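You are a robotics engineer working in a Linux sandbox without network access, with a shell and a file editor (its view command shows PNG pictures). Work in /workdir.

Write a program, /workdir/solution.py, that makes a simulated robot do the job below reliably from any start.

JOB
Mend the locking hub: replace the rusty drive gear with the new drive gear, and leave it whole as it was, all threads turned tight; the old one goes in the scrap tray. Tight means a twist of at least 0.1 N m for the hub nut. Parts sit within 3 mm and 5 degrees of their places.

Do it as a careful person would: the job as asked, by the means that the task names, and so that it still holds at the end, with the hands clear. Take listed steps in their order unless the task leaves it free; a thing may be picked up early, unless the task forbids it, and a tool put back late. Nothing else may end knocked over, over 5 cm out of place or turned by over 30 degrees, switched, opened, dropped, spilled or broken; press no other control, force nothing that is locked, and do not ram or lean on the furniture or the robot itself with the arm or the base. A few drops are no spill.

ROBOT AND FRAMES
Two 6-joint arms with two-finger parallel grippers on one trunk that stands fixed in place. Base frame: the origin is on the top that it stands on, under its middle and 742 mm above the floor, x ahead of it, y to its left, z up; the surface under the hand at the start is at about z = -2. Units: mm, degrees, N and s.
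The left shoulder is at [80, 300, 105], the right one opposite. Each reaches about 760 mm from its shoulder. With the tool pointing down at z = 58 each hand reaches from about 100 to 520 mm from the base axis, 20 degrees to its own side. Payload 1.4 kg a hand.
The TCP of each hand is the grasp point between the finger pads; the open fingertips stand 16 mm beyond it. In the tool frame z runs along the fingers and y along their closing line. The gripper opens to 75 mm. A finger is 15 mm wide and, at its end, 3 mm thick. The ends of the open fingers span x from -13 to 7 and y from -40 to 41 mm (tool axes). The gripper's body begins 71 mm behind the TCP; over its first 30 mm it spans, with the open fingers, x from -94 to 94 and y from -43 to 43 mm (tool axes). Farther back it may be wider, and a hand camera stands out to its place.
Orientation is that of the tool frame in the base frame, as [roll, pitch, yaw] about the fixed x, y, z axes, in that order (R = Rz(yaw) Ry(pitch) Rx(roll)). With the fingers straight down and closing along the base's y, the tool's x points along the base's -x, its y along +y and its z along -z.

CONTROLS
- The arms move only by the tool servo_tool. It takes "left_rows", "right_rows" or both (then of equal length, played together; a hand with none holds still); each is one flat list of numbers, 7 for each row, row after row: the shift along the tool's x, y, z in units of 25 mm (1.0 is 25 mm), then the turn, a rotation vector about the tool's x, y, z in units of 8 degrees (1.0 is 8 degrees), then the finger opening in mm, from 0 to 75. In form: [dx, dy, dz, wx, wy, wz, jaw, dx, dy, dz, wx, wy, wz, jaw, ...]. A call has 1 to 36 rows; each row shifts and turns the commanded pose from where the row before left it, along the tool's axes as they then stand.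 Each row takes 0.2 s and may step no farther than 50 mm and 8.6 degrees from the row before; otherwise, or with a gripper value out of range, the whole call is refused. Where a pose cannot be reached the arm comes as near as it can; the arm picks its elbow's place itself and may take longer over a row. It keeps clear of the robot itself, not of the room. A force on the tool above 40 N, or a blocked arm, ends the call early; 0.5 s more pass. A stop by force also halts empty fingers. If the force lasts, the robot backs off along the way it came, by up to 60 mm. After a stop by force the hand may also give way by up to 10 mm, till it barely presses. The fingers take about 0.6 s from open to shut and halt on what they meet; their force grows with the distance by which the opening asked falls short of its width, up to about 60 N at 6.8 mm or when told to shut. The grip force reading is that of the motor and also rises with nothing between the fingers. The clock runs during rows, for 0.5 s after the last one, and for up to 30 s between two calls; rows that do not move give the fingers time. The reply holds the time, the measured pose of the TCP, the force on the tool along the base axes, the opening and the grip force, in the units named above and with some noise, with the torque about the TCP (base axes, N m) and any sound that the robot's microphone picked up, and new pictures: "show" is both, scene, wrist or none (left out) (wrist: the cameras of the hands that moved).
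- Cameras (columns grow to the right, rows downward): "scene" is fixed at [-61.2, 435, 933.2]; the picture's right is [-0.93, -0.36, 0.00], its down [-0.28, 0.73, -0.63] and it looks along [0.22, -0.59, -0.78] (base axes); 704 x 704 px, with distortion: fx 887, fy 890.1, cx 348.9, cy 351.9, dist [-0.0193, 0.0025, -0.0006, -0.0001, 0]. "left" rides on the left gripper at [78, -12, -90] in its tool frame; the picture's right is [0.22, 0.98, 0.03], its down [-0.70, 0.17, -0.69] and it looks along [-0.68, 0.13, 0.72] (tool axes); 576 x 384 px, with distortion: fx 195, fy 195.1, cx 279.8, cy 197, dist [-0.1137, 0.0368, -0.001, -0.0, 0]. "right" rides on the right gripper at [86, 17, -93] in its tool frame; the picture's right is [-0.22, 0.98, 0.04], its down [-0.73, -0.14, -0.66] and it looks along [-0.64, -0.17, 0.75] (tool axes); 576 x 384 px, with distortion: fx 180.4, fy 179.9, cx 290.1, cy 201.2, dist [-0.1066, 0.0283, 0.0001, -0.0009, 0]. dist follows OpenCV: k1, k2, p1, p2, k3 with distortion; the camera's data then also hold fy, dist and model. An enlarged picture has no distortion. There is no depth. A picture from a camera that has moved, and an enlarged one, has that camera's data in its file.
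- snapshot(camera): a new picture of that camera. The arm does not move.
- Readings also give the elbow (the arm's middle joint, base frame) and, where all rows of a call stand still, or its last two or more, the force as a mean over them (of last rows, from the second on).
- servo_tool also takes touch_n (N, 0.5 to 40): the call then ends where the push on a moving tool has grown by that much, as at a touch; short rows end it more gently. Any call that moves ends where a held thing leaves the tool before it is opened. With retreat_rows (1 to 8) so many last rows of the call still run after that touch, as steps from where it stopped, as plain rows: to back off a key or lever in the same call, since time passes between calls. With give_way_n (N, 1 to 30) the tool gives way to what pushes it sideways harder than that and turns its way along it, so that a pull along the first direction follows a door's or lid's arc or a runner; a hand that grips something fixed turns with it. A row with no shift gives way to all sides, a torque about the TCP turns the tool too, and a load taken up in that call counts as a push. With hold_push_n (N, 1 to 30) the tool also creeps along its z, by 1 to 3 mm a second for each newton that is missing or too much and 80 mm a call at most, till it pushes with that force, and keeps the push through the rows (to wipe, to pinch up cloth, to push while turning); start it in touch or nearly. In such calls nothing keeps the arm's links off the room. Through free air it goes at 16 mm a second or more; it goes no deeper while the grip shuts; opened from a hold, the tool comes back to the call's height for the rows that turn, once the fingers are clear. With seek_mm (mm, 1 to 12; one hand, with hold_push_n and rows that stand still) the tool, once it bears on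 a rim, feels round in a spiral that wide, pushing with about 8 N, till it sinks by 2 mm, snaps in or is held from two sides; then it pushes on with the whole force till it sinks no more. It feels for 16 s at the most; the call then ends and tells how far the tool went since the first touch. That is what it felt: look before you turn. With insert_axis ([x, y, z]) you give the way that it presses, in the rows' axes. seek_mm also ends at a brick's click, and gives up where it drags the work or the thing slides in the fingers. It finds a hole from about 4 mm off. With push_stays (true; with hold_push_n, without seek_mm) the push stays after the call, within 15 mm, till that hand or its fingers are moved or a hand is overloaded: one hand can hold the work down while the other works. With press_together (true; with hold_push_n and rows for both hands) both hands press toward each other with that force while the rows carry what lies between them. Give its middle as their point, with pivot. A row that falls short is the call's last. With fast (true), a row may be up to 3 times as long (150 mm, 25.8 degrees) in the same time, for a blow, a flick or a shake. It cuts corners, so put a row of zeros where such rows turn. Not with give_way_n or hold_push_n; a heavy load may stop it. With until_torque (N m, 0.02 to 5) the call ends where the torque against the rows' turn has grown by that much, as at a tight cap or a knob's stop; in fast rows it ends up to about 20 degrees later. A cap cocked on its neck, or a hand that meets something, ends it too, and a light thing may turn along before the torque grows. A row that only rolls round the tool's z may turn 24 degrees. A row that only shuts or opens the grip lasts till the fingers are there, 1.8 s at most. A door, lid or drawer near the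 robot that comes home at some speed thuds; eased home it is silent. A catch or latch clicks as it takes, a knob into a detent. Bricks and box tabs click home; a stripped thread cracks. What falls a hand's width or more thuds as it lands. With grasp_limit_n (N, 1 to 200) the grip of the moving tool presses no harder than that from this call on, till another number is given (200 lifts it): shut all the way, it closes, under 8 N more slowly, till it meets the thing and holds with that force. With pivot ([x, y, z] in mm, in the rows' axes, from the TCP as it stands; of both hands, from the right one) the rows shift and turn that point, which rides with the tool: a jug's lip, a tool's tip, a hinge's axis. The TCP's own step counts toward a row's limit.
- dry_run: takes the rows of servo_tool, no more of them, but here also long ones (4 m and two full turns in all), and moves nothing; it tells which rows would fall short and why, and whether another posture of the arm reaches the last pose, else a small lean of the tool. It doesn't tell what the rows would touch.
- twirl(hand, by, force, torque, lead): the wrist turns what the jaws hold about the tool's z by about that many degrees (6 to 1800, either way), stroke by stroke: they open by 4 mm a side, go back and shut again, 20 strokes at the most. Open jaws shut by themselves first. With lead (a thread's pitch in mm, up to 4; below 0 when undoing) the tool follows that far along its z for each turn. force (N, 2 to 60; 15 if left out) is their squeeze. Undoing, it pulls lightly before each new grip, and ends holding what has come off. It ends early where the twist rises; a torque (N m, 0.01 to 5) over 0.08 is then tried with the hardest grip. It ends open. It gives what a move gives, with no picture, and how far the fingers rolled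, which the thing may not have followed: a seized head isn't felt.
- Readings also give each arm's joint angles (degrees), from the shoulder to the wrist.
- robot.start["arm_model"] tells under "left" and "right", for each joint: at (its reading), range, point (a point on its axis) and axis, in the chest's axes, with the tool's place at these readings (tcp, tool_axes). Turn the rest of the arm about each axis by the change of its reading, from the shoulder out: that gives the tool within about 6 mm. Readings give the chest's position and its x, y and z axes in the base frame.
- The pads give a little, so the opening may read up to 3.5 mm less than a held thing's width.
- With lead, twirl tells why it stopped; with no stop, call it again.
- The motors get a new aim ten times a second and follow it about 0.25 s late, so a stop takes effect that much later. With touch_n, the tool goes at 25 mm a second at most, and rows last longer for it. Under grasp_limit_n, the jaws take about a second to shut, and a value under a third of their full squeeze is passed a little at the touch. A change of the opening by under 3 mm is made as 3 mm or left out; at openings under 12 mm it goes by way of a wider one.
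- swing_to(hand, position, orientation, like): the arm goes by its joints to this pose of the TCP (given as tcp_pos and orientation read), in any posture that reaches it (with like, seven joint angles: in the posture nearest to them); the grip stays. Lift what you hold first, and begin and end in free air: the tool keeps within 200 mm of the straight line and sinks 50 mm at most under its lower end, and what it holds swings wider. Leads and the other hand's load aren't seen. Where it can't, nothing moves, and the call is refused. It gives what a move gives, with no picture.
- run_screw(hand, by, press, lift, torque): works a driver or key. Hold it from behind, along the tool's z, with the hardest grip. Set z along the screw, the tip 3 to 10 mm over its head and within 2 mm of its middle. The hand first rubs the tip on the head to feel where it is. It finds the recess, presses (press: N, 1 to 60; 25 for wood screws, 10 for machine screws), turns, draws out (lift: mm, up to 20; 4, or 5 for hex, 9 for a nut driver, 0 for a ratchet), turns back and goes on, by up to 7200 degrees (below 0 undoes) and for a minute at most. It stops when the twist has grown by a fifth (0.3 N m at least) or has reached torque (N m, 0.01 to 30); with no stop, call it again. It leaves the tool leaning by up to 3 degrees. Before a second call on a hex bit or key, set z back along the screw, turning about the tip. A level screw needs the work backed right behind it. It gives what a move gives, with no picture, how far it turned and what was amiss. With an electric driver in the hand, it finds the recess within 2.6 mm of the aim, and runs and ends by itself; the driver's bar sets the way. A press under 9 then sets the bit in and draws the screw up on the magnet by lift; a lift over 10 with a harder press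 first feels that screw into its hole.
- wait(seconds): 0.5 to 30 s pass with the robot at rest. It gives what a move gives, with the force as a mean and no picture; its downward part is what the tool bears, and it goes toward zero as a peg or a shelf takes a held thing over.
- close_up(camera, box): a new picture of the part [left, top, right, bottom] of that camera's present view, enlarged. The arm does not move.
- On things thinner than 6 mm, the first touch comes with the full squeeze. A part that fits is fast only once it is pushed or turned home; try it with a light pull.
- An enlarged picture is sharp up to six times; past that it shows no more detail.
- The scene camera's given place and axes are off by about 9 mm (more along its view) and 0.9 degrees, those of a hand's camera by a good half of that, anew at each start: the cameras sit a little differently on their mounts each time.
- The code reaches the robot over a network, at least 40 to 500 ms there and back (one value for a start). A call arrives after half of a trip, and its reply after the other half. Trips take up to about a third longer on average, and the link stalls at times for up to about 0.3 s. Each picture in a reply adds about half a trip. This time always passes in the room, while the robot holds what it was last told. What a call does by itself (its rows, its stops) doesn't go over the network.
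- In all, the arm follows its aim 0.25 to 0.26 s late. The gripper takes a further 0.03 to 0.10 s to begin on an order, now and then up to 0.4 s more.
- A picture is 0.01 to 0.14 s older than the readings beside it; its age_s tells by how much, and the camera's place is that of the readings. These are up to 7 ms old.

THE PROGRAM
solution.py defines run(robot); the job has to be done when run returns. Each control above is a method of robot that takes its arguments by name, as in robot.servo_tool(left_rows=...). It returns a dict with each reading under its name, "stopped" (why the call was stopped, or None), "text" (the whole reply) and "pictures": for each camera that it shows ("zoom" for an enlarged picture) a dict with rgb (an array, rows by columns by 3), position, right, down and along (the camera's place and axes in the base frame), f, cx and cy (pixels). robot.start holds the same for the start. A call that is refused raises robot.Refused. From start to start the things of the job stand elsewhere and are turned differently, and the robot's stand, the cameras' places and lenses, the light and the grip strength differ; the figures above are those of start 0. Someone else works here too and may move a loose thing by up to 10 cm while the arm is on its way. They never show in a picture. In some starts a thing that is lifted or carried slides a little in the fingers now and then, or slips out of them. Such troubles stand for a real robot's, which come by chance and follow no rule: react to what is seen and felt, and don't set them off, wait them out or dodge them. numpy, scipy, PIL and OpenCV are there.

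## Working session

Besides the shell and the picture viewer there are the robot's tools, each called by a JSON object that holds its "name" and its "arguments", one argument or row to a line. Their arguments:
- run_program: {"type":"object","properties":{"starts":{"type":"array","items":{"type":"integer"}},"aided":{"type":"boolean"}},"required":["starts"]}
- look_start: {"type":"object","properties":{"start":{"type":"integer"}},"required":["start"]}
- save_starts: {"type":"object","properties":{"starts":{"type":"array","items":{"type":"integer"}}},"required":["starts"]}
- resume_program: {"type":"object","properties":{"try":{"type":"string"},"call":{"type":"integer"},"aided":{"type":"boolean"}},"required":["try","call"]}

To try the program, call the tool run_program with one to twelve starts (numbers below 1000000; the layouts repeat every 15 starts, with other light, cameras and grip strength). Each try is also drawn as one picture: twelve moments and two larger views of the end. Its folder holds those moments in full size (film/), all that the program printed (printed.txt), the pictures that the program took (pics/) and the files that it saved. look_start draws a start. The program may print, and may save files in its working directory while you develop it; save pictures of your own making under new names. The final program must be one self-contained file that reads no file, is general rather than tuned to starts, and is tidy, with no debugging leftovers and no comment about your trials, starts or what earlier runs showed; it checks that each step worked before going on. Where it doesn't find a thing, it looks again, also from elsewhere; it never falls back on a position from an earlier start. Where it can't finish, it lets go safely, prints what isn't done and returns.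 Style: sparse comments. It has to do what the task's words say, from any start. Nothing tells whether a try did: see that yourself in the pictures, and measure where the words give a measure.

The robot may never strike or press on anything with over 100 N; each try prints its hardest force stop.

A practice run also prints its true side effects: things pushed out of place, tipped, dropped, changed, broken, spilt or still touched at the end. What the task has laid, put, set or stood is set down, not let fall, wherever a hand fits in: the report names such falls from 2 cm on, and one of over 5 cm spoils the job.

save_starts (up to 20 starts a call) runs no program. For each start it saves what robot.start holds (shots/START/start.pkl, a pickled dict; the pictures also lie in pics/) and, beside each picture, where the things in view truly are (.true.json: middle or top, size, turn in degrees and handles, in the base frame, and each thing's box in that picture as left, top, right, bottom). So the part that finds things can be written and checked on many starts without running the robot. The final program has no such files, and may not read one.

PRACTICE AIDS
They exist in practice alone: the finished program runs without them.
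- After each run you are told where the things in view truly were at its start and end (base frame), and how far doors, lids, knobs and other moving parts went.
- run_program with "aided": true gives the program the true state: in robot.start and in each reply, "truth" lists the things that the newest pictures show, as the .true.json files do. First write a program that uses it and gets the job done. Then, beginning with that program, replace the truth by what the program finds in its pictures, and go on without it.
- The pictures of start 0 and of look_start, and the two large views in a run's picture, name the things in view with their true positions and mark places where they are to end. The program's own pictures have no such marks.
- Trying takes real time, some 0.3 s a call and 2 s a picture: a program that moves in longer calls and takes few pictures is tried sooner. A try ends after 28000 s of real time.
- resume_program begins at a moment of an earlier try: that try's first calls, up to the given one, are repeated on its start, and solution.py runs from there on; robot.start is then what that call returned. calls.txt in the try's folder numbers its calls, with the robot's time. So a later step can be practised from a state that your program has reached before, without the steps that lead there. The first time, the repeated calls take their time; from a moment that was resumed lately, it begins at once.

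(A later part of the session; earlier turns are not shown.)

```bash
cd /workdir/dev && cat src/b_models.py
```

```text
# Sizes of the hub and its parts at scale 1. Each frame has its origin under the thing's middle.
STUD_CIRCLE, STUD_TOP, STUD_ANGLES = 37., 117.2, (0, 120, 240)
BODY_TOP, GEAR_SEAT, SPRING_SEAT, SHAFT_TOP, CAP_TOP = 53., 54.8, 78.2, 93.4, 103.
NUT_HEIGHT, PITCH, THREAD_TOP = 11., 1.25, 112.5


def finger_edges(eye, jaw):
    outer = [[5.55, 24.2, -50.9], [5.75, 14, -26.9], [5.6, 7.77, -11.73], [5.62, 3, 15]]
    tip = [[6.38, 2.3, 14.66], [6.38, 1.1, 14.66]]
    back = [[5.6, 0, 15.3], [-5.17, 0, 15.4], [-17.3, 0, 1.9], [-31.1, .96, -13.3], [-44.9, 1.88, -28.6]]
    front = [[5.6, 0, 15.3], [5.6, 0, 2], [5.6, 2.28, -35]]
    parts = []
    for side in (1, -1):
        E = np.vstack([stroke(outer, 10), stroke(tip, 4), stroke(back if side * eye[1] < jaw / 2 else front, 8)])
        E[:, 1] += jaw / 2
        parts.append(E * [1, side, 1, side, 1, side])
    return mark(np.vstack(parts), DARK)


def finger_hulls(jaw):
    tip = [[6, 0, 15.5], [6, 3, 15.5], [-5.5, 0, 15.5], [6, 8, -12], [6, .5, -12], [-30, .5, -12]]
    root = [[6, 8, -12], [6, .5, -12], [-30, .5, -12], [6, 25, -52], [6, 25, -71], [6, 2, -71], [-80, 2, -71]]
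    hulls = [(np.array(h) + [0, jaw / 2, 0]) * [1, side, 1] for h in (tip, root) for side in (1, -1)]
    return hulls + [np.array([[x, y, z] for x in (-80, -10) for y in (-70, 70) for z in (-55, -100)])]


def hand_balls(jaw):
    back = stroke([[-4.6, 1, 15], [-17, 1, 1.5], [-44, 3, -29], [-70, 5, -58]], 5)[:, :3]
    front = stroke([[4.6, 2, 15], [4.6, 6.8, -12], [4.6, 23, -51], [-60, 23, -66]], 5)[:, :3]
    side = stroke([[-4, 2, 15], [-14, 6, -12], [-30, 21, -51]], 4)[:, :3]
    finger = np.insert(np.vstack([[[4.6, 1.5, 14.5], [-4.2, 1.5, 14.5]], back, front, side]), 3, 1, axis=1)
    body = [[x, y, -91, 22] for x in (-72, -44, -16) for y in (-24, 24)]
    body += [[20, 0, -90, 16], [50, 0, -90, 16], [-44, 0, -135, 40], [-44, 0, -180, 40]]
    return np.vstack([(finger + [0, jaw / 2, 0, 0]) * [1, way, 1, 1] for way in (1, -1)] + [body])


def hub_edges(eye, capped=True, dial=False):
    parts = [mark(outline(lambda r, z: polygon(r, z, 4, 25), [(93.5, 0), (95, 1.4), (95, 4.4), (93.5, 5.9)], eye), BLUE),
             mark(outline(lambda r, z: ring(r, z, 80), [(80.4, 6), (81.9, 7.4), (81.9, 16.5), (80.4, 18)], eye)
                  * BACKWARDS, BLUE),
             mark(ring(48, 52.45, 40), ANY, .5)]
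    parts += [mark(polygon(4, 11.7, 6, 1, polar(115.9, a)), BRIGHT) for a in range(45, 360, 90)]
    parts += [mark(ring(4.7, 46.25, 14, polar(68, a)), BRIGHT) for a in range(30, 360, 60)]
    parts += [mark(ring(2.7, STUD_TOP, 16, polar(STUD_CIRCLE, a)), BRIGHT) for a in STUD_ANGLES]
    posts = [(0, 0, 80, 8, 16), (0, 0, 47, 18, 52.4)] + [(*polar(68, a), 6.5, 18, 44) for a in range(30, 360, 60)]
    if dial:
        parts.append(mark(ring(23.8, 104.4, 40), RED, .5))
    if capped:
        posts += [(0, 0, 32, 55, 103)] + [(0, y, 7.5, 106, 124) for y in (-12, 0, 12)]
        posts += [(*polar(STUD_CIRCLE, a), 11, 55, 114) for a in STUD_ANGLES]
    else:
        posts += [(0, 0, 24, 55, 100)] + [(*polar(STUD_CIRCLE, a), 5, 55, 114) for a in STUD_ANGLES]
    return unhidden(parts, eye, posts)


def hub_rough(eye):
    parts = [mark(polygon(95, 3, 4, 12), BLUE), mark(ring(82, 12, 36) * BACKWARDS, BLUE), mark(ring(24, 105, 24), RED)]
    return unhidden(parts, eye, [(0, 0, 47, 18, 100)])


def nut_edges(eye):
    top, posts = ring(6.32, NUT_HEIGHT, 30), [(0, 0, 8.3, 0, 1)]
    flange = mark(outline(lambda r, z: ring(r, z, 30), [(8.62, .3), (8.62, 1)], eye), GOLD)
    if eye[2] > NUT_HEIGHT:
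        parts = [mark(top), mark(ring(4.26, NUT_HEIGHT, 24) * BACKWARDS, GOLD)]
    else:
        parts = [mark(top[top[:, :2] @ eye[:2] > 0] * BACKWARDS, GOLD)]
    if eye[2] < 0:
        parts.append(mark(ring(4.26, 0, 24), ANY, .6))
    for a in range(30, 390, 60):
        corner = polar(7.48, a)
        if max(polar(1, a + side) @ (eye[:2] - corner) for side in (30, -30)) > 0:
            parts.append(mark(stroke([[*corner, 2.2], [*corner, 9.8]], 8)))
    return np.r_[unhidden([flange], eye, [(0, 0, 7.3, 2, NUT_HEIGHT)]), unhidden(parts, eye, posts)]


def cap_edges(eye):
    parts = [mark(outline(lambda r, z: ring(r, z, 50), [(23.8, 49.8), (23.8, 51.8)], eye), RED),
             mark(ring(29.7, 48.7, 50), ANY, .7),
             mark(outline(lambda r, z: oblong(5.9 + r, 15.95 + r, z, 6), [(0, 51), (0, 66.2), (-1.5, 67.7)], eye))]
    posts = [(0, 0, 29, 3, 46)] + [(0, y, 4.5, 52, 66) for y in range(-10, 11, 5)]
    for tube in polar(STUD_CIRCLE, STUD_ANGLES).T:
        parts += [mark(flanks(9.76, 5, 47, 10, eye, tube)), mark(ring(9.76, 49.7, 20, tube)), mark(ring(5.6, 49.7, 14, tube))]
        posts.append((*tube, 8.8, 2, 48))
    return unhidden(parts, eye, posts)


def spring_edges(eye):
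    turned = np.arange(-72, 1) * 22.5
    coil = np.c_[polar(18, turned + 90).T, 14.6 + 2.83 * turned / 360]
    E, wire = stroke(coil, 3), stroke(coil, 7)[:, :3] - eye
    side = np.c_[1.55 * unit(np.cross(E[:, 3:], eye - E[:, :3])), 0 * E[:, 3:]]
    rays = unit(np.r_[E + 1.5 * side, E - 1.5 * side][:, :3] - eye)
    clear = ((wire ** 2).sum(1) - (rays @ wire.T) ** 2).min(1) > 4
    return mark(np.r_[E + side, (E - side) * BACKWARDS][clear], YELLOW)


GEAR_FACE = np.r_[star([(19.2, 2.15), (20.37, 1.13), (22.6, .41)], 21, 18, 1),
                  star([(15.55, 3.97), (13.59, 1.63)], 21, 6, 4) * BACKWARDS]
GEAR_FOOT = star([(18.93, 2.52), (23.84, 1.04)], 2.5, 18, 2)


def gear_edges(eye):
    if eye[2] < 10.5:
        return gear_edges(eye * (1, -1, -1) + (0, 0, 21)) * (1, -1, -1, 1, -1, -1, 1, 1) + (0, 0, 21, 0, 0, 0, 0, 0)
    facing = (unit(GEAR_FOOT[:, :2]) * unit(eye[:2] - GEAR_FOOT[:, :2])).sum(1) > .3
    return np.r_[mark(GEAR_FACE), mark(GEAR_FOOT[facing], ANY, .5)]


def washer_edges(eye):
    E = outline(lambda r, z: ring(r, z, 130), [(23, .3), (23, 4.2)], eye)
    return mark(E[E[:, :2] @ eye[:2] > 0])


def gear_rough(eye):
    return mark(np.r_[ring(20.3, 21, 24), ring(14.6, 21, 20) * BACKWARDS], BLUE)


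# A solid is (x, y, half length, half width, rounding, top). grips gives the width for each heading of
# the hand and high the fingertips' height there; waist is where a tumbled thing is taken, and entry
# the height in the hub at which the fit begins.
Kind = namedtuple("Kind", "name solids edges rough period grips high waist lean force entry", defaults=[None] * 9)

HUB = Kind("hub", [(0, 0, 95, 95, 0, 6), (0, 0, 0, 0, 82, 18), (0, 0, 0, 0, 48, BODY_TOP), (0, 0, 0, 0, 13, SHAFT_TOP)]
           + [(*polar(115.9, a), 0, 0, 6, 12) for a in range(45, 360, 90)]
           + [(*polar(68, a), 0, 0, 6.5, 47) for a in range(30, 360, 60)]
           + [(*polar(STUD_CIRCLE, a), 0, 0, 4, STUD_TOP) for a in STUD_ANGLES], hub_edges, hub_rough, 90)
NUT = Kind("nut", [(0, 0, 0, 0, 8.7, NUT_HEIGHT)], nut_edges, drum(8, 0, 10, GOLD), 60,
           dict.fromkeys(range(0, 360, 60), 12.6), high=4.6, waist=3, lean=0, force=40, entry=STUD_TOP)
CAP = Kind("cap", [(0, 0, 0, 0, 30, 50), (0, 0, 0, 0, 24, 52), (0, 0, 6, 16, 0, 68)]
           + [(*polar(STUD_CIRCLE, a), 0, 0, 10, 50) for a in STUD_ANGLES], cap_edges, drum(23.8, 50, 52, RED), 360,
           {90: 12, 270: 12, 0: 32, 180: 32}, high=56.5, waist=62, lean=20, force=200, entry=STUD_TOP)
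SPRING = Kind("spring", [(0, 0, 0, 0, 19.6, 16.4)], spring_edges, drum(19.5, 2, 14, YELLOW), 360,
              dict.fromkeys(STUD_ANGLES, 39), high=4.5, waist=8, lean=0, force=30, entry=SHAFT_TOP)
NEW_GEAR = Kind("new gear", [(0, 0, 0, 0, 23.8, 21)], gear_edges, gear_rough, 60,
                dict.fromkeys(range(0, 360, 20), 46), high=9, waist=10.5, lean=0, force=200, entry=SHAFT_TOP)
OLD_GEAR = NEW_GEAR._replace(name="rusty gear", rough=drum(23, 2, 20, RED))
WASHER = Kind("washer", [(0, 0, 0, 0, 23, 4.2)], washer_edges, period=0)


def tray_kind(a, b):
    walls = [(x * (a - 3), 0, 0, b - 3, 3, 31) for x in (-1, 1)] + [(0, y * (b - 3), a - 3, 0, 3, 31) for y in (-1, 1)]
    return Kind("scrap tray", [(0, 0, a, b, 0, 3)] + walls)


class Thing:
    def __init__(self, kind, pose, size=1., seat=None):
        self.kind, self.name, self.pose, self.seat, self.lost = kind, kind.name, pose, seat, False
        self.resize(size)

    def resize(self, size):
        self.size, S = size, size * np.array(self.kind.solids, float)
        self.shape, self.radius, self.height = S, (norm(S[:, :2], axis=1) + norm(S[:, 2:4], axis=1) + S[:, 4]).max(), S[:, 5].max()

    @property
    def at(self):
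        return self.pose[:3, 3]

    @property
    def yaw(self):
        return bearing(self.pose[:2, 0])

    @property
    def middle(self):
        return apply(self.pose, (0, 0, self.height / 2))

    @property
    def top(self):
        return apply(self.pose, self.hull())[:, 2].max()

    @property
    def tumbled(self):
        return tilt(self.pose) > 9

    def model(self, **options):
        return scaled(self.kind.edges, self.size, **options)

    def spot(self, z, r=0., angle=0.):
        return self.pose @ frame(self.size * np.r_[polar(r, angle), z])

    def hull(self, margin=0.):
        return np.vstack([ring(self.radius + margin, z, 12)[:, :3] for z in (0, self.height)])

    def solids(self):
        S = self.shape
        middles = apply(self.pose, np.c_[S[:, :2], S[:, 5]])
        if self.tumbled:
            return np.array([[*self.middle[:2], 0, 0, self.radius, self.top, 0]])
        return np.c_[middles[:, :2], S[:, 2:5], middles[:, 2], np.full(len(S), self.yaw)]

    def grasps(self):
        """The tool's poses in this thing's frame for taking it, each with its width and its merit."""
        kind = self.kind
        return [(hand((0, 0, kind.high * self.size), a, lean) @ frame((0, 0, -TIP)), width * self.size, -width - abs(lean))
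                for a, width in kind.grips.items() for lean in (kind.lean, 25, -28)]

    def rescues(self):
        """The same for a thing that has tumbled: the fingers close level, and as near its top as they can."""
        axis, depth = self.pose[:3, 2], min(.4 * self.radius, 8)
        waist = self.spot(self.kind.waist)[:3, 3]
        grasps = inv(self.pose) @ [hand(waist, bearing(axis) + a, lean) @ frame((0, 0, depth - TIP))
                                   for a in range(0, 360, 30 if abs(axis[2]) > .92 else 90) for lean in range(-36, 37, 9)]
        options = []
        for grasp in grasps:
            x, y, z = abs(grasp[:3, 1])
            if z < .4:
                width = self.size * (12 * x + 32 * y) if self.kind is CAP else 2 * self.radius - 2
                options.append((grasp, width, 2 * tilt(grasp) - width))
            elif z > .9 and self.kind is not CAP:
                options.append((grasp, self.height, tilt(self.pose @ grasp) - 50))
        return options

    def lies(self, middle, tilts):
        """Poses of this thing with its middle at this point, for each tilt toward so many sides."""
        return [frame(middle, (0, 0, side)) @ frame(w=(0, angle, 0)) @ frame((0, 0, -self.height / 2))
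                for angle, sides in tilts.items() for side in np.arange(sides) * 360 / sides]

    def seats(self):
        return np.array([self.seat @ spin(a) for a in range(0, 360, self.kind.period)])
```

```bash
cd /workdir/dev && cat src/c_arm.py src/d_bench.py
```

```text
# ---------------------------------------------------------------- arms

JOINTS = [0, 1, 3, 4, 5, 6]
FLIP = frame(w=(0, 180, 0))
TIP = 15.5


class Stuck(Exception):
    pass


def hand(p, yaw, lean=0.):
    """A tool pose with the fingers down; the camera then looks along yaw. lean swings the fingers that way."""
    return frame(p, (0, 0, yaw)) @ FLIP @ frame(w=(0, -lean, 0))


def heading(T):
    return np.degrees(np.arctan2(-T[..., 0, 1], T[..., 1, 1]))


def between(A, B, pace=25., turn=7.):
    """Even steps from pose A to pose B, without A."""
    d = gap(A, B)
    n = int(np.ceil(max(norm(d[:3]) / pace, norm(d[3:]) / turn, 1e-6)))
    return [A @ step(d * i / n) for i in range(1, n + 1)]


class Camera:
    """The fixed camera; camera is its pose as far as known."""

    def __init__(self, robot, side):
        self.robot, self.side, self.lens = robot, side, View(robot.start["pictures"][side])
        self.mount = self.lens.told

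    @property
    def camera(self):
        return self.mount

    def seen(self, picture):
        view = View(picture)
        view.pose = self.camera
        return view

    def look(self):
        return self.seen(self.robot.snapshot(camera=self.side)["pictures"][self.side])

    def zoom(self, points):
        """An enlarged picture that holds these points, as far as they are in view."""
        box = self.lens.box(apply(inv(self.camera), points))
        return self.seen(self.robot.close_up(camera=self.side, box=box)["pictures"]["zoom"]) if box else self.look()


class Arm(Camera):
    """One arm with its camera, and a model of where the tool truly is for what the motors read."""

    # Expected size of the joints' offsets, of their sag and of the mounting's shift and turn.
    SLACK = np.array([2, 1, 1.2, 2, 2.5, 3.5, .5, .5, .5, 2, 2, 2, .15, .15, .5])
    # How far each joint trails its aim.
    FRICTION = np.array([.22, .36, .45, .3, .08, .35])

    def __init__(self, robot, side):
        super().__init__(robot, side)
        model, chest = robot.start["arm_model"][side], np.array(robot.start["chest position"])
        self.zero, self.limits = np.array(model["at"])[JOINTS], np.array(model["range"])[JOINTS]
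        self.points, axes = np.array(model["point"])[JOINTS] + chest, np.array(model["axis"])[JOINTS]
        self.axes = axes / norm(axes, axis=1, keepdims=True)
        self.twists = np.zeros((6, 4, 4))
        self.twists[:, :3, :3] = np.cross(np.eye(3), self.axes[:, None])
        self.twists[:, :3, 3] = np.cross(self.points, self.axes)
        self.tool = frame(model["tcp"] + chest)
        self.tool[:3, :3] = Rotation.from_matrix(np.array(model["tool_axes"]).T).as_matrix()
        self.base = self.points[0, :2]
        self.errors, self.rest, self.sightings = np.zeros(len(self.SLACK)), np.eye(4), []
        self.jaw, self.load, self.hold, self.width = 75., None, None, 0.
        self.take(robot.start)
        self.aim = self.meant = self.q
        self.mount = inv(self.read) @ self.lens.told

    def take(self, reply):
        get = lambda name: np.array(reply[f"{self.side}_{name}"], float)
        self.read = frame(get("tcp_pos"))
        self.read[:3, :3] = Rotation.from_euler("xyz", get("orientation"), degrees=True).as_matrix()
        self.q = self.solve(self.read, get("joint angles")[JOINTS])[0]
        self.opening, self.force, self.torque = float(get("opening")), get("contact_force"), get("torque")
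        return reply

    def chain(self, q):
        """The tool's pose and a point on and the direction of each joint's axis; q may be a stack."""
        a = np.radians(q - self.zero)[..., None, None]
        links = np.eye(4) + np.sin(a) * self.twists + (1 - np.cos(a)) * (self.twists @ self.twists)
        for i in range(1, 6):
            links[..., i, :, :] = links[..., i - 1, :, :] @ links[..., i, :, :]
        turned = lambda v: (links[..., :3, :3] @ v[..., None])[..., 0]
        return links[..., 5, :, :] @ self.tool, turned(self.points) + links[..., :3, 3], turned(self.axes)

    def solve(self, goal, q):
        for _ in range(30):
            T, points, axes = self.chain(q)
            turn = np.cross(T[..., :3, :3], goal[..., :3, :3], axis=-2).sum(-1) / 2
            miss = np.concatenate([goal[..., :3, 3] - T[..., :3, 3], 200 * turn], -1)
            if abs(miss).max() < .005:
                break
            J = np.concatenate([np.cross(axes, T[..., None, :3, 3] - points), 200 * axes], -1)
            change = np.degrees(np.linalg.solve(J @ J.swapaxes(-1, -2) + 25 * np.eye(6), J @ miss[..., None])[..., 0])
            q = q + change / np.maximum(1, abs(change).max(-1, keepdims=True) / 25)
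        return q, norm(miss, axis=-1) < .1

    def offsets(self, q, errors):
        _, points, axes = self.chain(q)
        arms = (points[..., 5:, :] + points[..., [2, 3, 5], :]) / 2 - points[..., 1:4, :]
        offsets = errors[:6] + 0 * q
        offsets[..., 1:4] -= errors[6:9] * np.cross(axes[..., 1:4, :], arms)[..., 2] / 200
        return offsets

    def truly(self, q, errors):
        return step(errors[9:15]) @ self.chain(q + self.offsets(q, errors))[0]

    def pose_at(self, q):
        return self.truly(q, self.errors) @ self.rest

    @property
    def pose(self):
        return self.pose_at(self.q)

    @property
    def camera(self):
        return self.pose @ self.mount

    def joints_for(self, goal, spare=1.5):
        """The readings that truly put the tool at goal (may be a stack), and whether they are in range."""
        goal = inv(step(self.errors[9:15])) @ np.asarray(goal) @ inv(self.rest)
        out = bearing(np.moveaxis(goal[..., :2, 3] - self.base, -1, 0))
        q = np.array([0, 10, 100, 70, 90, 0.]) + 0 * out[..., None]
        q[..., 0], q[..., 5] = out * self.axes[0, 2], wrap(heading(goal) - out) * np.sign(self.axes[5, 2])
        bent, solved = self.solve(goal, q)
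        q = bent - self.offsets(bent - self.offsets(bent, self.errors), self.errors)
        return q, solved & ((q > self.limits[:, 0] + spare) & (q < self.limits[:, 1] - spare)).all(-1)

    def follow(self, path, start=None, **options):
        """Runs through joint angles, each aimed ahead by what friction holds back."""
        q = self.q if start is None else start
        lead, aim, rows = self.aim - q, self.chain(self.aim)[0], []
        for onward in path:
            way, q = onward - q, onward
            ease = np.where((way * lead > 0) & (abs(lead) > self.FRICTION), 2, .6)
            lead = lead + (np.sign(way) * self.FRICTION - lead) * np.minimum(1, abs(way) / ease)
            for ahead in between(aim, self.chain(q + lead)[0], 48, 25 if options.get("fast") else 8.4):
                rows.append(gap(aim, ahead))
                aim = ahead
        self.meant, self.aim = q, q + lead
        return self.play(rows + [np.zeros(6)], **options)

    def play(self, rows, **options):
        """Tells whether the rows ended early for a harmless reason."""
        for i in range(0, len(rows), 36):
            flat = [float(x) for row in rows[i:i + 36] for x in (*row[:3] / 25, *row[3:] / 8, self.jaw)]
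            reply = self.take(self.robot.servo_tool(**{f"{self.side}_rows": flat}, **options))
            if reply["stopped"] or "out of reach" in reply["text"]:
                self.aim = self.meant = self.q
            slipped = "left the tool" in reply["text"]
            if self.load:
                thing, self.load.pose = self.load, self.pose @ self.hold
                if slipped or self.opening < self.width - 7:
                    self.load, thing.lost = None, True
                    raise Stuck(f"the {thing.name} slipped out of the fingers")
            if reply["stopped"] and not slipped and "torque" not in reply["stopped"]:
                raise Stuck(reply["stopped"])
            if self.aim is self.q:
                return bool(reply["stopped"])
        if norm(self.force) < 3.5 and norm(self.torque) < .15:
            self.aim = self.q + np.clip(self.aim - self.q, -self.FRICTION - 1.5, self.FRICTION + 1.5)
        return False

    def move(self, *goals, pace=25., turn=7., start=None, **options):
        """Leads the tool along straight lines through true poses."""
        poses = [self.pose_at(self.q if start is None else start)]
        for goal in goals:
            poses += between(poses[-1], goal, pace, turn)
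        path, fine = self.joints_for(poses[1:], spare=-1)
        if not fine.all():
            raise Stuck("a place is out of the arm's reach")
        return self.follow(path, start, **options)

    def press(self, *goals, pace=2.5, **options):
        """Moves the aim on from where it was; the soft joints give about 1 N for each mm held back."""
        return self.move(*goals, pace=pace, start=self.meant, **options)

    def settle(self, goal, within=.5, tries=3):
        for _ in range(tries):
            miss = gap(self.pose, goal)
            if norm(miss[:3]) > within or norm(miss[3:]) > .5 + within / 2:
                self.move(goal, pace=10)

    def relax(self):
        poses = [self.chain(self.aim)[0]]
        poses += between(poses[0], self.read, 5)
        self.aim = self.meant = self.q.copy()
        self.play([gap(*pair) for pair in zip(poses, poses[1:])])

    def grip(self, jaw, force=200):
        self.jaw = float(np.clip(jaw, 0, 75))
        self.play([np.zeros(6)], grasp_limit_n=force)

    def let_go(self, by=12):
        self.load = None
        self.grip(self.opening + by)

    def seen(self, picture):
        view = super().seen(picture)
        for hull in finger_hulls(self.opening):
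            view.cover(apply(inv(self.mount), hull))
        return view

    def finger_shot(self):
        half = self.opening / 2
        corners = [[x, side * y, z] for x, y, z in ((14, half, 25), (7, half + 18, -45)) for side in (1, -1)]
        view = self.zoom(apply(self.pose, corners))
        view.pose, view.open[:] = inv(self.read) @ view.told, 1
        return view, lambda eye: finger_edges(eye, 2 * half)

    def balls(self, q, jaw=None):
        """Balls (x, y, z, r) that cover the hand and the forearm at a stack of joint angles."""
        balls = np.vstack([hand_balls(self.opening if jaw is None else jaw), [*self.mount[:3, 3], 26]])
        points = self.chain(q)[1]
        along = np.linspace(0, 1, 6)[:, None]
        links = np.concatenate([points[:, 2:3] + along * (points[:, 3:4] - points[:, 2:3]), points[:, 4:5]], 1)
        return np.concatenate([carried(self.pose_at(q), balls), np.insert(links, 3, 38, axis=2)], 1)


# ---------------------------------------------------------------- the bench

CELL = 4.
CELLS = np.stack(np.meshgrid(np.arange(-400, 701, CELL), np.arange(-852, 853, CELL), indexing="ij"), -1)
# The robot's own mast and shoulders as solids, each with its yaw added.
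ROBOT = np.array([(0, 0, 0, 0, 64, 60, 0), (0, 0, 0, 0, 52, 120, 0), (0, 0, 0, 0, 34, 2000, 0)]
                 + [(60, y, 0, 0, 52, 150, 0) for y in (-300, 300)], float)


def beside(points, solids):
    """The level distance of each point from each solid."""
    solids = solids.astype(np.float32)
    d = points[..., None, :2].astype(np.float32) - solids[:, :2]
    c, s = polar(1, solids[:, 6])
    u = abs(d[..., 0] * c + d[..., 1] * s) - solids[:, 2]
    v = abs(d[..., 1] * c - d[..., 0] * s) - solids[:, 3]
    return np.hypot(np.maximum(u, 0), np.maximum(v, 0)) + np.minimum(np.maximum(u, v), 0) - solids[:, 4]


class Bench:
    """What stands on the table, and ways for the hands round it."""

    # Postures to pass through: distance from the shoulder, height and lean.
    PERCHES = [(200, 205, 13), (290, 200, 14), (200, 250, 26), (360, 200, 24), (420, 200, 34), (300, 270, 32)]

    def __init__(self, arms):
        self.arms, self.things, self.level = arms, [], 0.
        self.bare = (abs(CELLS[..., 0] - 160) < 160) & (abs(CELLS[..., 1]) < 520)
        self.room = np.full(CELLS.shape[:2], 100.)

    def cells(self, height=0.):
        return np.insert(CELLS, 2, self.level + height, axis=2)

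    def votes(self, view):
        """Above zero where this view shows bare table, below zero where it shows something else."""
        cells = self.cells()
        uv = view.pixels(cells)
        bare = view.sample(uv, view.bare(cells[self.bare]))
        return view.shows(uv) * (bare - .3) / norm(cells - view.pose[:3, 3], axis=2) ** 3

    def chart(self, bare):
        self.bare = bare
        solids = self.solids()
        known = (bare | [beside(row, solids).min(-1) < 14 for row in CELLS]).astype(np.uint8)
        known = cv2.morphologyEx(known, cv2.MORPH_CLOSE, np.ones((3, 3)))
        inside, outside = (cv2.distanceTransform(m, cv2.DIST_L2, 5) for m in (known, 1 - known))
        self.room = CELL * (inside - outside)

    def tray_in(self, views):
        """The largest red oblong that these views show on the table, or None."""
        tray = np.zeros(self.bare.shape, np.uint8)
        for view in views:
            red = (tones(view.img)[..., RED] > .27) * view.open
            tray |= np.minimum(*(view.sample(uv, red) * view.shows(uv) for uv in map(view.pixels, map(self.cells, (5, 28)))))
        tray = cv2.morphologyEx(tray * (sum(map(self.votes, views)) < 0), cv2.MORPH_OPEN, np.ones((3, 3)))
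        patches = cv2.findContours(tray, cv2.RETR_EXTERNAL, cv2.CHAIN_APPROX_SIMPLE)[0]
        for patch in sorted(patches, key=cv2.contourArea, reverse=True):
            hull = (CELL * cv2.convexHull(patch)[:, 0, ::-1] + CELLS[0, 0]).astype(np.float32)
            middle, (a, b), yaw = cv2.minAreaRect(hull)
            if min(a, b) > 90 and max(a, b) < 240 and cv2.contourArea(hull) > .8 * a * b:
                tray = Thing(tray_kind(a / 2, b / 2), frame([*middle, self.level], (0, 0, yaw)))
                if self.bare[abs(beside(CELLS, tray.solids()[:1])[..., 0] - 25) < 10].mean() > .3:
                    return tray
        return None

    def room_at(self, points):
        """How far these points lie from anything unknown; below zero within it."""
        at = np.clip(np.round((points[..., :2] - CELLS[0, 0]) / CELL).astype(int), 0, np.array(self.room.shape) - 1)
        return self.room[at[..., 0], at[..., 1]]

    def solids(self, skip=()):
        skip = [*skip] + [arm.load for arm in self.arms]
        return np.vstack([ROBOT] + [thing.solids() for thing in self.things if thing not in skip])

    def leeway(self, balls):
        """The gap to anything unknown, taken for a steep heap: shunned, but not barred, as it may be flat."""
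        room, height = self.room_at(balls), balls[..., 2] - self.level
        return (np.maximum(room, (height - np.minimum(25 - 1.9 * room, 290)) / 2.15) - balls[..., 3]).min(-1)

    def clearance(self, arm, q, jaw=None, skip=(), loaded=False):
        """The least gap round the hand at each of a stack of joint angles."""
        balls = arm.balls(q, jaw)
        if loaded and arm.load:
            hull = apply(arm.hold, arm.load.hull(-1))
            balls = np.concatenate([balls, carried(arm.pose_at(q), np.insert(hull, 3, 2, axis=1))], 1)
        solids = self.solids(skip)
        side, above = beside(balls, solids), balls[..., 2:3] - solids[:, 5]
        gaps = (np.hypot(np.maximum(side, 0), np.maximum(above, 0)) + np.minimum(np.maximum(side, above), 0)).min(-1)
        if loaded:
            gaps = np.minimum(gaps, balls[..., 2] - self.level)
        for other in self.arms:
            if other is not arm:
                far = other.balls(other.q[None])[0]
                far = np.vstack([far[far[:, 3] > 5], [*other.pose[:3, 3], 55]])
                gaps = np.minimum(gaps, (norm(balls[..., None, :3] - far[:, :3], axis=-1) - far[:, 3] - 20).min(-1))
        gaps = np.minimum((gaps - balls[..., 3]).min(-1), np.maximum(self.leeway(balls), 3.5))
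        wrist = arm.pose_at(q) @ (-30, 0, -100, 1)
        return np.minimum(gaps, norm(wrist[:, :2] - arm.base, axis=1) - 136)

    def ease(self, arm, tools, jaw, rise, skip=()):
        """How well the hand fits at each of these poses and on its way down to them; -inf where it doesn't."""
        (low, fine), (high, also) = (arm.joints_for(raised(tools, dz), spare) for dz, spare in ((0, 3), (rise, .5)))
        worth, fine = np.full(len(tools), -np.inf), fine & also
        if fine.any():
            gaps = np.minimum(*(self.clearance(arm, q[fine], jaw, skip) for q in (low, high)))
            stretch = np.maximum(abs(norm(tools[fine, :2, 3] - arm.base, axis=1) - 250), 50)
            cost = .05 * abs(low[fine, 5]) + .12 * stretch - 5 * np.minimum(self.leeway(arm.balls(low[fine], jaw)), 0)
            worth[fine] = np.where(gaps > .8, 10 * np.clip(gaps, 0, 30) ** .5 - cost, -np.inf)
        return worth

    def perch(self, arm, out, roll, index=0):
        r, z, lean = self.PERCHES[index]
        return np.r_[arm.joints_for(hand([*arm.base + polar(r, out), z], out, lean))[0][:5], roll]

    def vantages(self, arm, point):
        """Three postures from which the hand's camera sees this point from different sides."""
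        out = bearing(point[:2] - arm.base)
        perches = [self.perch(arm, out + swing, 0, i)[:5] for i in range(4) for swing in range(-45, 46, 15)]
        q = np.array([np.r_[perch, roll] for perch in perches for roll in range(-105, 106, 15)])
        P = inv(arm.pose_at(q) @ arm.mount) @ np.r_[point, 1]
        fine = (abs(arm.lens.project(P) / arm.lens.size - (.5, .32)) < (.2, .16)).all(1) & (abs(q[:, 0]) < 140)
        if fine.any():
            fine[fine] = self.clearance(arm, q[fine], 75, loaded=True) > 15
        q, far = q[fine], P[fine, 2]
        return q[[np.argmin(far + way * q[:, 5] + abs(q[:, 5])) for way in (0, 3, -3)]] if len(q) else []

    def route(self, arm, goal):
        """A path of joint angles to goal that keeps as clear as it can."""
        perches = [self.perch(arm, 0, 0, i)[1:5] for i in range(len(self.PERCHES))]
        over = lambda q: [[]] + [[np.r_[q[0], perch, q[5]]] for perch in perches]
        ahead = [np.r_[q[0] / 2, perches[0], q[5]] for q in (arm.q, goal)]
        line = arm.pose_at(np.linspace(arm.q, goal, 7))
        hops, fine = arm.joints_for([raised(pose, line[:, 2, 3].max() + dz - pose[2, 3]) for pose in line for dz in (12, 25)])
        ways = []
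        for vias in [[q] for q in hops[fine]] + [a + b + c for b in ([], ahead) for a in over(arm.q) for c in over(goal)]:
            path = [arm.q]
            for q in vias + [goal]:
                path += list(np.linspace(path[-1], q, int(np.ceil(abs((q - path[-1]) / [5, 5, 5, 5, 5, 7]).max())) + 1)[1:])
            ways.append(np.array(path + [goal]))
        cheapest, chosen = np.inf, None
        for path in sorted(ways, key=len):
            if len(path) >= cheapest:
                break
            fine = np.repeat(path, 2, 0)
            fine = (fine[1:] + fine[:-1]) / 2
            gaps = self.clearance(arm, fine, max(arm.jaw, arm.opening), loaded=True)
            gone = np.r_[0, np.cumsum(norm(np.diff(arm.pose_at(fine)[:, :3, 3], axis=0), axis=1))]
            need = np.minimum(22, np.minimum(gaps[0] + .12 * gone, gaps[-1] + .12 * (gone[-1] - gone)) - 2)
            leeway = self.leeway(arm.balls(path))
            cost = len(path) + 10 * max(0, (need - gaps).max()) + 5 * max(0, min(0, *leeway[[0, -1]]) - leeway.min())
            if cost < cheapest and gaps.min() > min(.5, gaps[0] - 1):
                cheapest, chosen = cost, path[1:]
        if chosen is None:
            raise Stuck("there is no clear way for the hand")
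        return chosen

    def go(self, arm, q):
        arm.follow(self.route(arm, np.clip(q, arm.limits[:, 0] + .5, arm.limits[:, 1] - .5)))

    def travel(self, arm, goal):
        q, fine = arm.joints_for(goal, spare=-1)
        if not fine:
            raise Stuck("a place is out of the arm's reach")
        self.go(arm, q)

    def withdraw(self, arm):
        home = self.perch(arm, 25 * np.sign(arm.base[1]), 0)
        if abs(arm.q - home).max() > 8:
            self.go(arm, home)
```

```bash
cd /workdir/dev && cat src/e_eyes.py
```

```text
# ---------------------------------------------------------------- finding things

def recognise(view, thing, middle):
    """Fits a thing that may lie any way up near this point."""
    model, fits = thing.model(), []
    for tilts, wobble, bonus in (({0: 1}, .7, .04), ({180: 1}, .7, 0), ({102 if thing.kind is NUT else 90: 30}, 3, 0),
                                 ({15: 6, 32: 10, 50: 14, 70: 18}, 6, -.04)):
        lies = [lie @ spin(a) for lie in thing.lies(middle, tilts) for a in range(0, 360, 95)]
        rough = best(align([(view, model)], hint.pose, [3, 3, 3, wobble, wobble, 5], 24) for hint in scan(view, model, lies, 9, 1.5, 4))
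        spins = scan(view, model, [rough.pose @ spin(a) for a in range(0, thing.kind.period, 5)], 2, 1, 3)
        fit = best([rough] + [align([(view, model)], hint.pose, [2, 2, 2, wobble, wobble, 3], 24) for hint in spins])
        fits.append(Fit(fit.share + bonus, fit.pose))
    share, pose = best(fits)
    if tilt(pose) > 95 and thing.kind not in (NUT, CAP):
        pose = pose @ frame((0, 0, thing.height), (180, 0, 0))
    return Fit(share, pose)


class Surveyor:
    """Finds the hub, learns from it where the hands truly are, and keeps track of the loose things."""

    SEEN = .3

    def __init__(self, robot):
        self.scene, self.arms = Camera(robot, "scene"), [Arm(robot, side) for side in ("left", "right")]
        self.bench = Bench(self.arms)
        self.hub = self.cap = self.tray = self.arm = None

    def look_outs(self, arms):
        """Takes each hand round the table, and yields it wherever it has a new view."""
        for arm in arms:
            self.make_way(arm)
            for swing, roll in ((55, 90), (0, 90), (-55, 90), (-55, -90), (0, -90), (55, -90)):
                self.bench.go(arm, self.bench.perch(arm, swing * np.sign(arm.base[1]), roll))
                yield arm
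            self.bench.withdraw(arm)

    def survey(self):
        bench = self.bench
        for arm in self.arms:
            out, arm.sightings = bearing(arm.pose[:2, 3] - arm.base), []
            if arm.pose[2, 3] < 145:
                arm.move(hand([*arm.base + polar(210, out), 150], out))
        taken = [(arm, arm.q, arm.look()) for arm in self.look_outs(self.arms)]
        views = [self.scene.look()] + [view for _, _, view in taken]
        self.find_hub(views)
        for arm in self.arms:
            if arm is not self.arm:
                bench.withdraw(self.arm)
                self.calibrate(arm, bench.vantages(arm, self.hub.spot(40)[:3, 3]))
                bench.withdraw(arm)
        fit = self.behold(self.scene, 15)
        if fit.share > self.SEEN:
            self.scene.mount = views[0].pose = self.hub.pose @ inv(fit.pose) @ self.scene.camera
        for arm, q, view in taken:
            view.pose = arm.pose_at(q) @ arm.mount
            keep("look", arm, view)
        keep("look", None, views[0])
        bench.level = self.hub.spot(-1)[2, 3]
        bench.chart(sum(map(bench.votes, views)) > 0)
        return views

    # ---- the hub, and where the hands are

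    def find_hub(self, views):
        bench = self.bench
        self.hub = hub = Thing(HUB, np.eye(4))
        bench.things, self.cap = [hub], None
        bare = sum(map(bench.votes, views)) > 0
        for group in (views[:1], views[1:]):
            for hint in self.hints(group, hub, (200, 0), 520)[:2]:
                hub.pose = hint.pose
                bench.chart(bare)
                self.arm = arm = min(self.arms, key=lambda arm: norm(arm.base - hub.at[:2]))
                out = bearing(hub.at[:2] - arm.base)
                lean = max(0, norm(hub.at[:2] - arm.base) - 280) / 6
                above = (arm.joints_for(frame(hub.at + (0, 0, z), (*polar(lean + more, out - 90), 0)) @ hand((0, 0, 0), out + yaw))[0]
                         for z, yaw, more in ((208, 0, 15), (183, 65, 7), (183, -65, 7), (172, 0, 5)))
                if lean < 25 and self.calibrate(arm, above):
                    return
                bench.withdraw(arm)
        raise Stuck("the hub wasn't found")

    def calibrate(self, arm, postures):
        fingers = []
        for q, jaw in zip(postures, (75, 40, 20, 60)):
            arm.jaw = jaw
            self.bench.go(arm, q)
            fingers.append(arm.finger_shot())
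            hints = scan(*fingers[-1], [frame((0, 0, z)) for z in range(-12, 13, 3)], 18, 1.5)
            fit = best(align(fingers, hint.pose, [3, 2, 3, .5, .5, .5], 40) for hint in hints)
            arm.mount = inv(fit.pose) @ fingers[-1][0].pose
            log("fingers", fit.share, gap(np.eye(4), fit.pose))
            first = not self.arm.sightings
            fit = self.behold(arm, 8 if arm.sightings else 18, range(0, 360, 90 if first else 360))
            if fit.share > self.SEEN:
                if first:
                    self.hub.pose = frame(self.hub.at, (0, 0, bearing(fit.pose[:2, 0])))
                camera = inv(fit.pose) @ arm.camera
                camera[:3, 3] /= self.hub.size
                arm.sightings.append((arm.q, camera))
                self.refit()
            elif first:
                break
        return len(arm.sightings) > 0

    def refit(self):
        """Explains all sightings of the hub by errors of the arms and by the hub's place and size."""
        hub, count = self.hub, len(Arm.SLACK)
        placed = lambda x: (hub.pose @ frame(x[:3], (0, 0, x[3])), hub.size + x[4] / 100)

        def misses(x):
            (pose, size), out = placed(x), [x[:5] / [30, 30, 10, 10, 8]]
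            for arm, errors in zip(self.arms, x[5:].reshape(-1, count)):
                noise = np.repeat([.3, .1] if arm is self.arm else [1, .2], 3)
                out += [gap(arm.truly(q, errors) @ arm.mount, pose @ frame(C[:3, 3] * (size - 1)) @ C) / noise
                        for q, C in arm.sightings] + [errors / Arm.SLACK]
            return np.concatenate(out)

        x = least_squares(misses, np.concatenate([np.zeros(5)] + [arm.errors for arm in self.arms]), max_nfev=6).x
        hub.pose, size = placed(x)
        hub.resize(size)
        for arm, errors in zip(self.arms, x[5:].reshape(-1, count)):
            arm.errors, arm.rest = errors, np.eye(4)
        log("refit", hub.at, hub.yaw, round(hub.size * 100, 1), norm(misses(np.r_[np.zeros(5), x[5:]])))

    def behold(self, eye, doubt=3., turns=(0,)):
        """Fits the hub to a picture of its whole and one of its top."""
        hub = self.hub
        model = hub.model(capped=not self.cap or norm(self.cap.at - self.cap.seat[:3, 3]) < 10, dial=not self.cap)

        def shot(pose, *rings):
            view = eye.zoom(apply(pose, hub.size * np.vstack([ring(r, z, 12)[:, :3] for r, z in rings])))
            if eye is not self.scene and eye.load:
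                view.cover(apply(inv(eye.mount) @ eye.hold, eye.load.hull()))
            return view, model

        shots, guesses = [shot(hub.pose, (124 + 2 * doubt, 0), (39 + 2 * doubt, 120))], [hub.pose]
        if doubt > 4:
            hints = scan(shots[0][0], scaled(hub_rough, hub.size), [hub.pose @ spin(a) for a in range(-12, 13, 4)], 4 * doubt, 4, 2)
            guesses = [hint.pose @ spin(a) for hint in hints for a in turns[:2]]
        rough = best(align(shots, guess, [doubt] * 3 + [.5 + doubt / 6] * 3, 200) for guess in guesses)
        shots.append(shot(rough.pose, (48, 112)))
        fit = best(align(shots, rough.pose @ spin(a), [1, 1, 1, .5, .5, .5]) for a in turns)
        log("behold", eye.side, rough.share, fit.share, gap(hub.pose, fit.pose))
        keep("hub", None, shots[0][0], fit=fit.pose, s=hub.size, skip=doubt < 4 and fit.share > .5)
        return fit

    def sight(self, arm):
        """Corrects what is left of the hand's error where it now stands."""
        for doubt in (3, 8):
            fit = self.behold(arm, doubt)
            if fit.share > .4:
                arm.rest = arm.rest @ inv(arm.pose) @ self.hub.pose @ inv(fit.pose) @ arm.pose
                return
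        raise Stuck("the hub isn't to be seen")

    # ---- loose things

    def hints(self, views, thing, near, reach, tilts=None):
        """The likeliest poses of a thing, by its rough outline."""
        pitch, turns = (8, range(0, 90, 10)) if thing is self.hub else (3, (0,))
        tiles = np.unique(np.round((CELLS[::5, ::5] - near) / (24 * pitch)).reshape(-1, 2), axis=0) * 24 * pitch
        tiles = np.insert(tiles[norm(tiles, axis=1) < reach] + near, 2, self.bench.level, axis=1)
        tiles = tiles[np.minimum(*(norm(tiles[:, :2] - arm.base, axis=1) for arm in self.arms)) < 520]
        lies = [spin(a) for a in turns]
        if tilts:
            lies += thing.lies((0, 0, thing.radius), tilts)
            tiles = np.r_[tiles, [self.hub.spot(z, 30, a)[:3, 3] for z in (45, 85) for a in range(45, 360, 90)]]
        rough, found = scaled(thing.kind.rough, thing.size), []
        for view in views:
            eye = view.pose[:3, 3]
            shown = (abs(view.pixels(tiles) / view.size - .5) < .6).all(1) & (norm(tiles - eye, axis=1) < 3.5 * eye[2])
            for tile in tiles[shown]:
                share, pose = scan(view, rough, frame(tile) @ lies, 12 * pitch, pitch, 1)[0]
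                pose = pose if thing is self.hub else self.grounded(thing, pose, eye)
                if pose is not None:
                    found.append(Fit(share, pose))
            view.known_slopes.clear()
        found.sort(key=lambda fit: -fit.share)
        places = np.array([fit.pose[:2, 3] for fit in found])
        return [fit for i, fit in enumerate(found[:30]) if (norm(places[:i] - places[i], axis=1) > thing.radius + 6).all()]

    def grounded(self, thing, pose, eye):
        """Slides a pose along the line of sight to where something bears it; None if the thing can't be there."""
        bench, middle = self.bench, apply(pose, (0, 0, thing.height / 2))
        ray = (middle - eye) / (middle[2] - eye[2])
        alike = (NUT, SPRING) if thing.kind is NUT else (NEW_GEAR, OLD_GEAR) if thing.kind.edges is gear_edges else ()
        if any(norm(np.cross(other.middle - eye, unit(ray))) < other.radius + 2
               for other in bench.things if other is not thing and other.kind in alike):
            return None
        heights, solids = bench.level + np.arange(120, -1, -2), bench.solids([thing])
        points = eye + np.outer(heights + middle[2] - apply(pose, thing.hull())[:, 2].min() - eye[2], ray)
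        floors = np.where(beside(points, solids) < thing.radius / 3, solids[:, 5], bench.level).max(1)
        first = np.argmax(heights <= floors + 1)
        return frame(points[first] - middle) @ pose if first and bench.room_at(points[first]) > -36 else None

    def inspect(self, eye, thing, guess, reach=10., turn=180., doubt=None, sure=None):
        """Looks closely for a thing near guess, and notes its pose if it is there."""
        view, model = eye.zoom(apply(guess, thing.hull(reach + 2))), thing.model()
        turn, doubt = min(turn, thing.kind.period / 2), doubt or ((2, 2, 2, 5, 5, 8) if tilt(guess) > 9 else (1, 1, 2, .7, .7, 3))
        guesses = [guess] + [hint.pose for hint in scan(view, model, [guess @ spin(a) for a in np.arange(-turn, turn + 1, 5)], reach, 1)]
        fit = best(align([(view, model)], pose, doubt, 40) for pose in guesses)
        log("inspect", thing.name, eye.side, fit.share, gap(guess, fit.pose))
        keep(thing.name, None, view, fit=fit.pose, guess=guess, s=thing.size, hub=self.hub.pose, share=fit.share)
        found = fit.share > (sure or (.23 if reach < 5 else .34))
        if found:
            thing.pose = fit.pose
        return found

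    def discern(self, eye, thing, hint):
        """Looks closely for a thing that may lie any way up."""
        middle = apply(hint, (0, 0, thing.height / 2))
        view = eye.zoom(middle + (1.2 * thing.radius + 10) * np.r_[np.eye(3), -np.eye(3)])
        fit = recognise(view, thing, middle)
        log("discern", thing.name, eye.side, fit.share, middle, apply(fit.pose, (0, 0, thing.height / 2)), tilt(fit.pose), truth_of(thing.name, self.hub, middle))
        keep("dis " + thing.name, None, view, fit=fit.pose, guess=hint, s=thing.size, hub=self.hub.pose, share=fit.share, middle=middle)
        return fit

    def outlooks(self, places):
        """Yields cameras, each with the place and reach of its search: first nearby, then all round the table."""
        bench = self.bench
        for place in places:
            arm = min(self.arms, key=lambda arm: norm(arm.base - place) - 100 * (arm is self.arm))
            self.make_way(arm)
            for q in bench.vantages(arm, np.r_[place, bench.level]):
                arm.jaw = 75
                bench.go(arm, q)
                yield arm, place, 220
            yield self.scene, place, 220
        self.make_way(None)
        for eye in chain([self.scene], self.look_outs(sorted(self.arms, key=lambda arm: arm is not self.arm))):
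            yield eye, (100, 0), 900

    def search(self, thing, places=None):
        """Finds a thing that isn't where it was, content with less the longer it takes."""
        found = Fit(0, None)
        for count, (eye, near, reach) in enumerate(self.outlooks([thing.at[:2]] if places is None else places)):
            view = eye.look()
            if thing.kind in (NUT, SPRING):
                view.only_golden()
            hints = self.hints([view], thing, near, reach, {50: 6, 100: 8})[:3]
            keep("wide " + thing.name, None, view, hints=[tuple(h) for h in hints], near=near, reach=reach, things=[(t.name, t.pose) for t in self.bench.things])
            for hint in hints:
                if hint.share > max(.12, hints[0].share / 2) and found.share < .5:
                    fit = self.discern(eye, thing, hint.pose)
                    if self.grounded(thing, fit.pose, eye.camera[:3, 3]) is not None:
                        found = best([found, fit])
            if found.share > max(.32, .47 - .04 * count):
                thing.pose, thing.lost = found.pose, False
                return
        raise Stuck(f"the {thing.name} wasn't found")

    def find_tray(self, views):
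        """Notes where the tray is; if these views don't show it, looks round the table."""
        bench = self.bench
        tray = bench.tray_in(views) or bench.tray_in([eye.look() for eye in chain(self.look_outs(self.arms), [self.scene])])
        if not tray:
            raise Stuck("the scrap tray wasn't found")
        bench.things, self.tray = [thing for thing in bench.things if thing is not self.tray] + [tray], tray
        bench.chart(bench.bare)
        log("tray", tray.at, tray.yaw, tray.shape[0, 2:4] * 2)

    def make_way(self, arm):
        for other in self.arms:
            if other is not arm:
                self.bench.withdraw(other)
```

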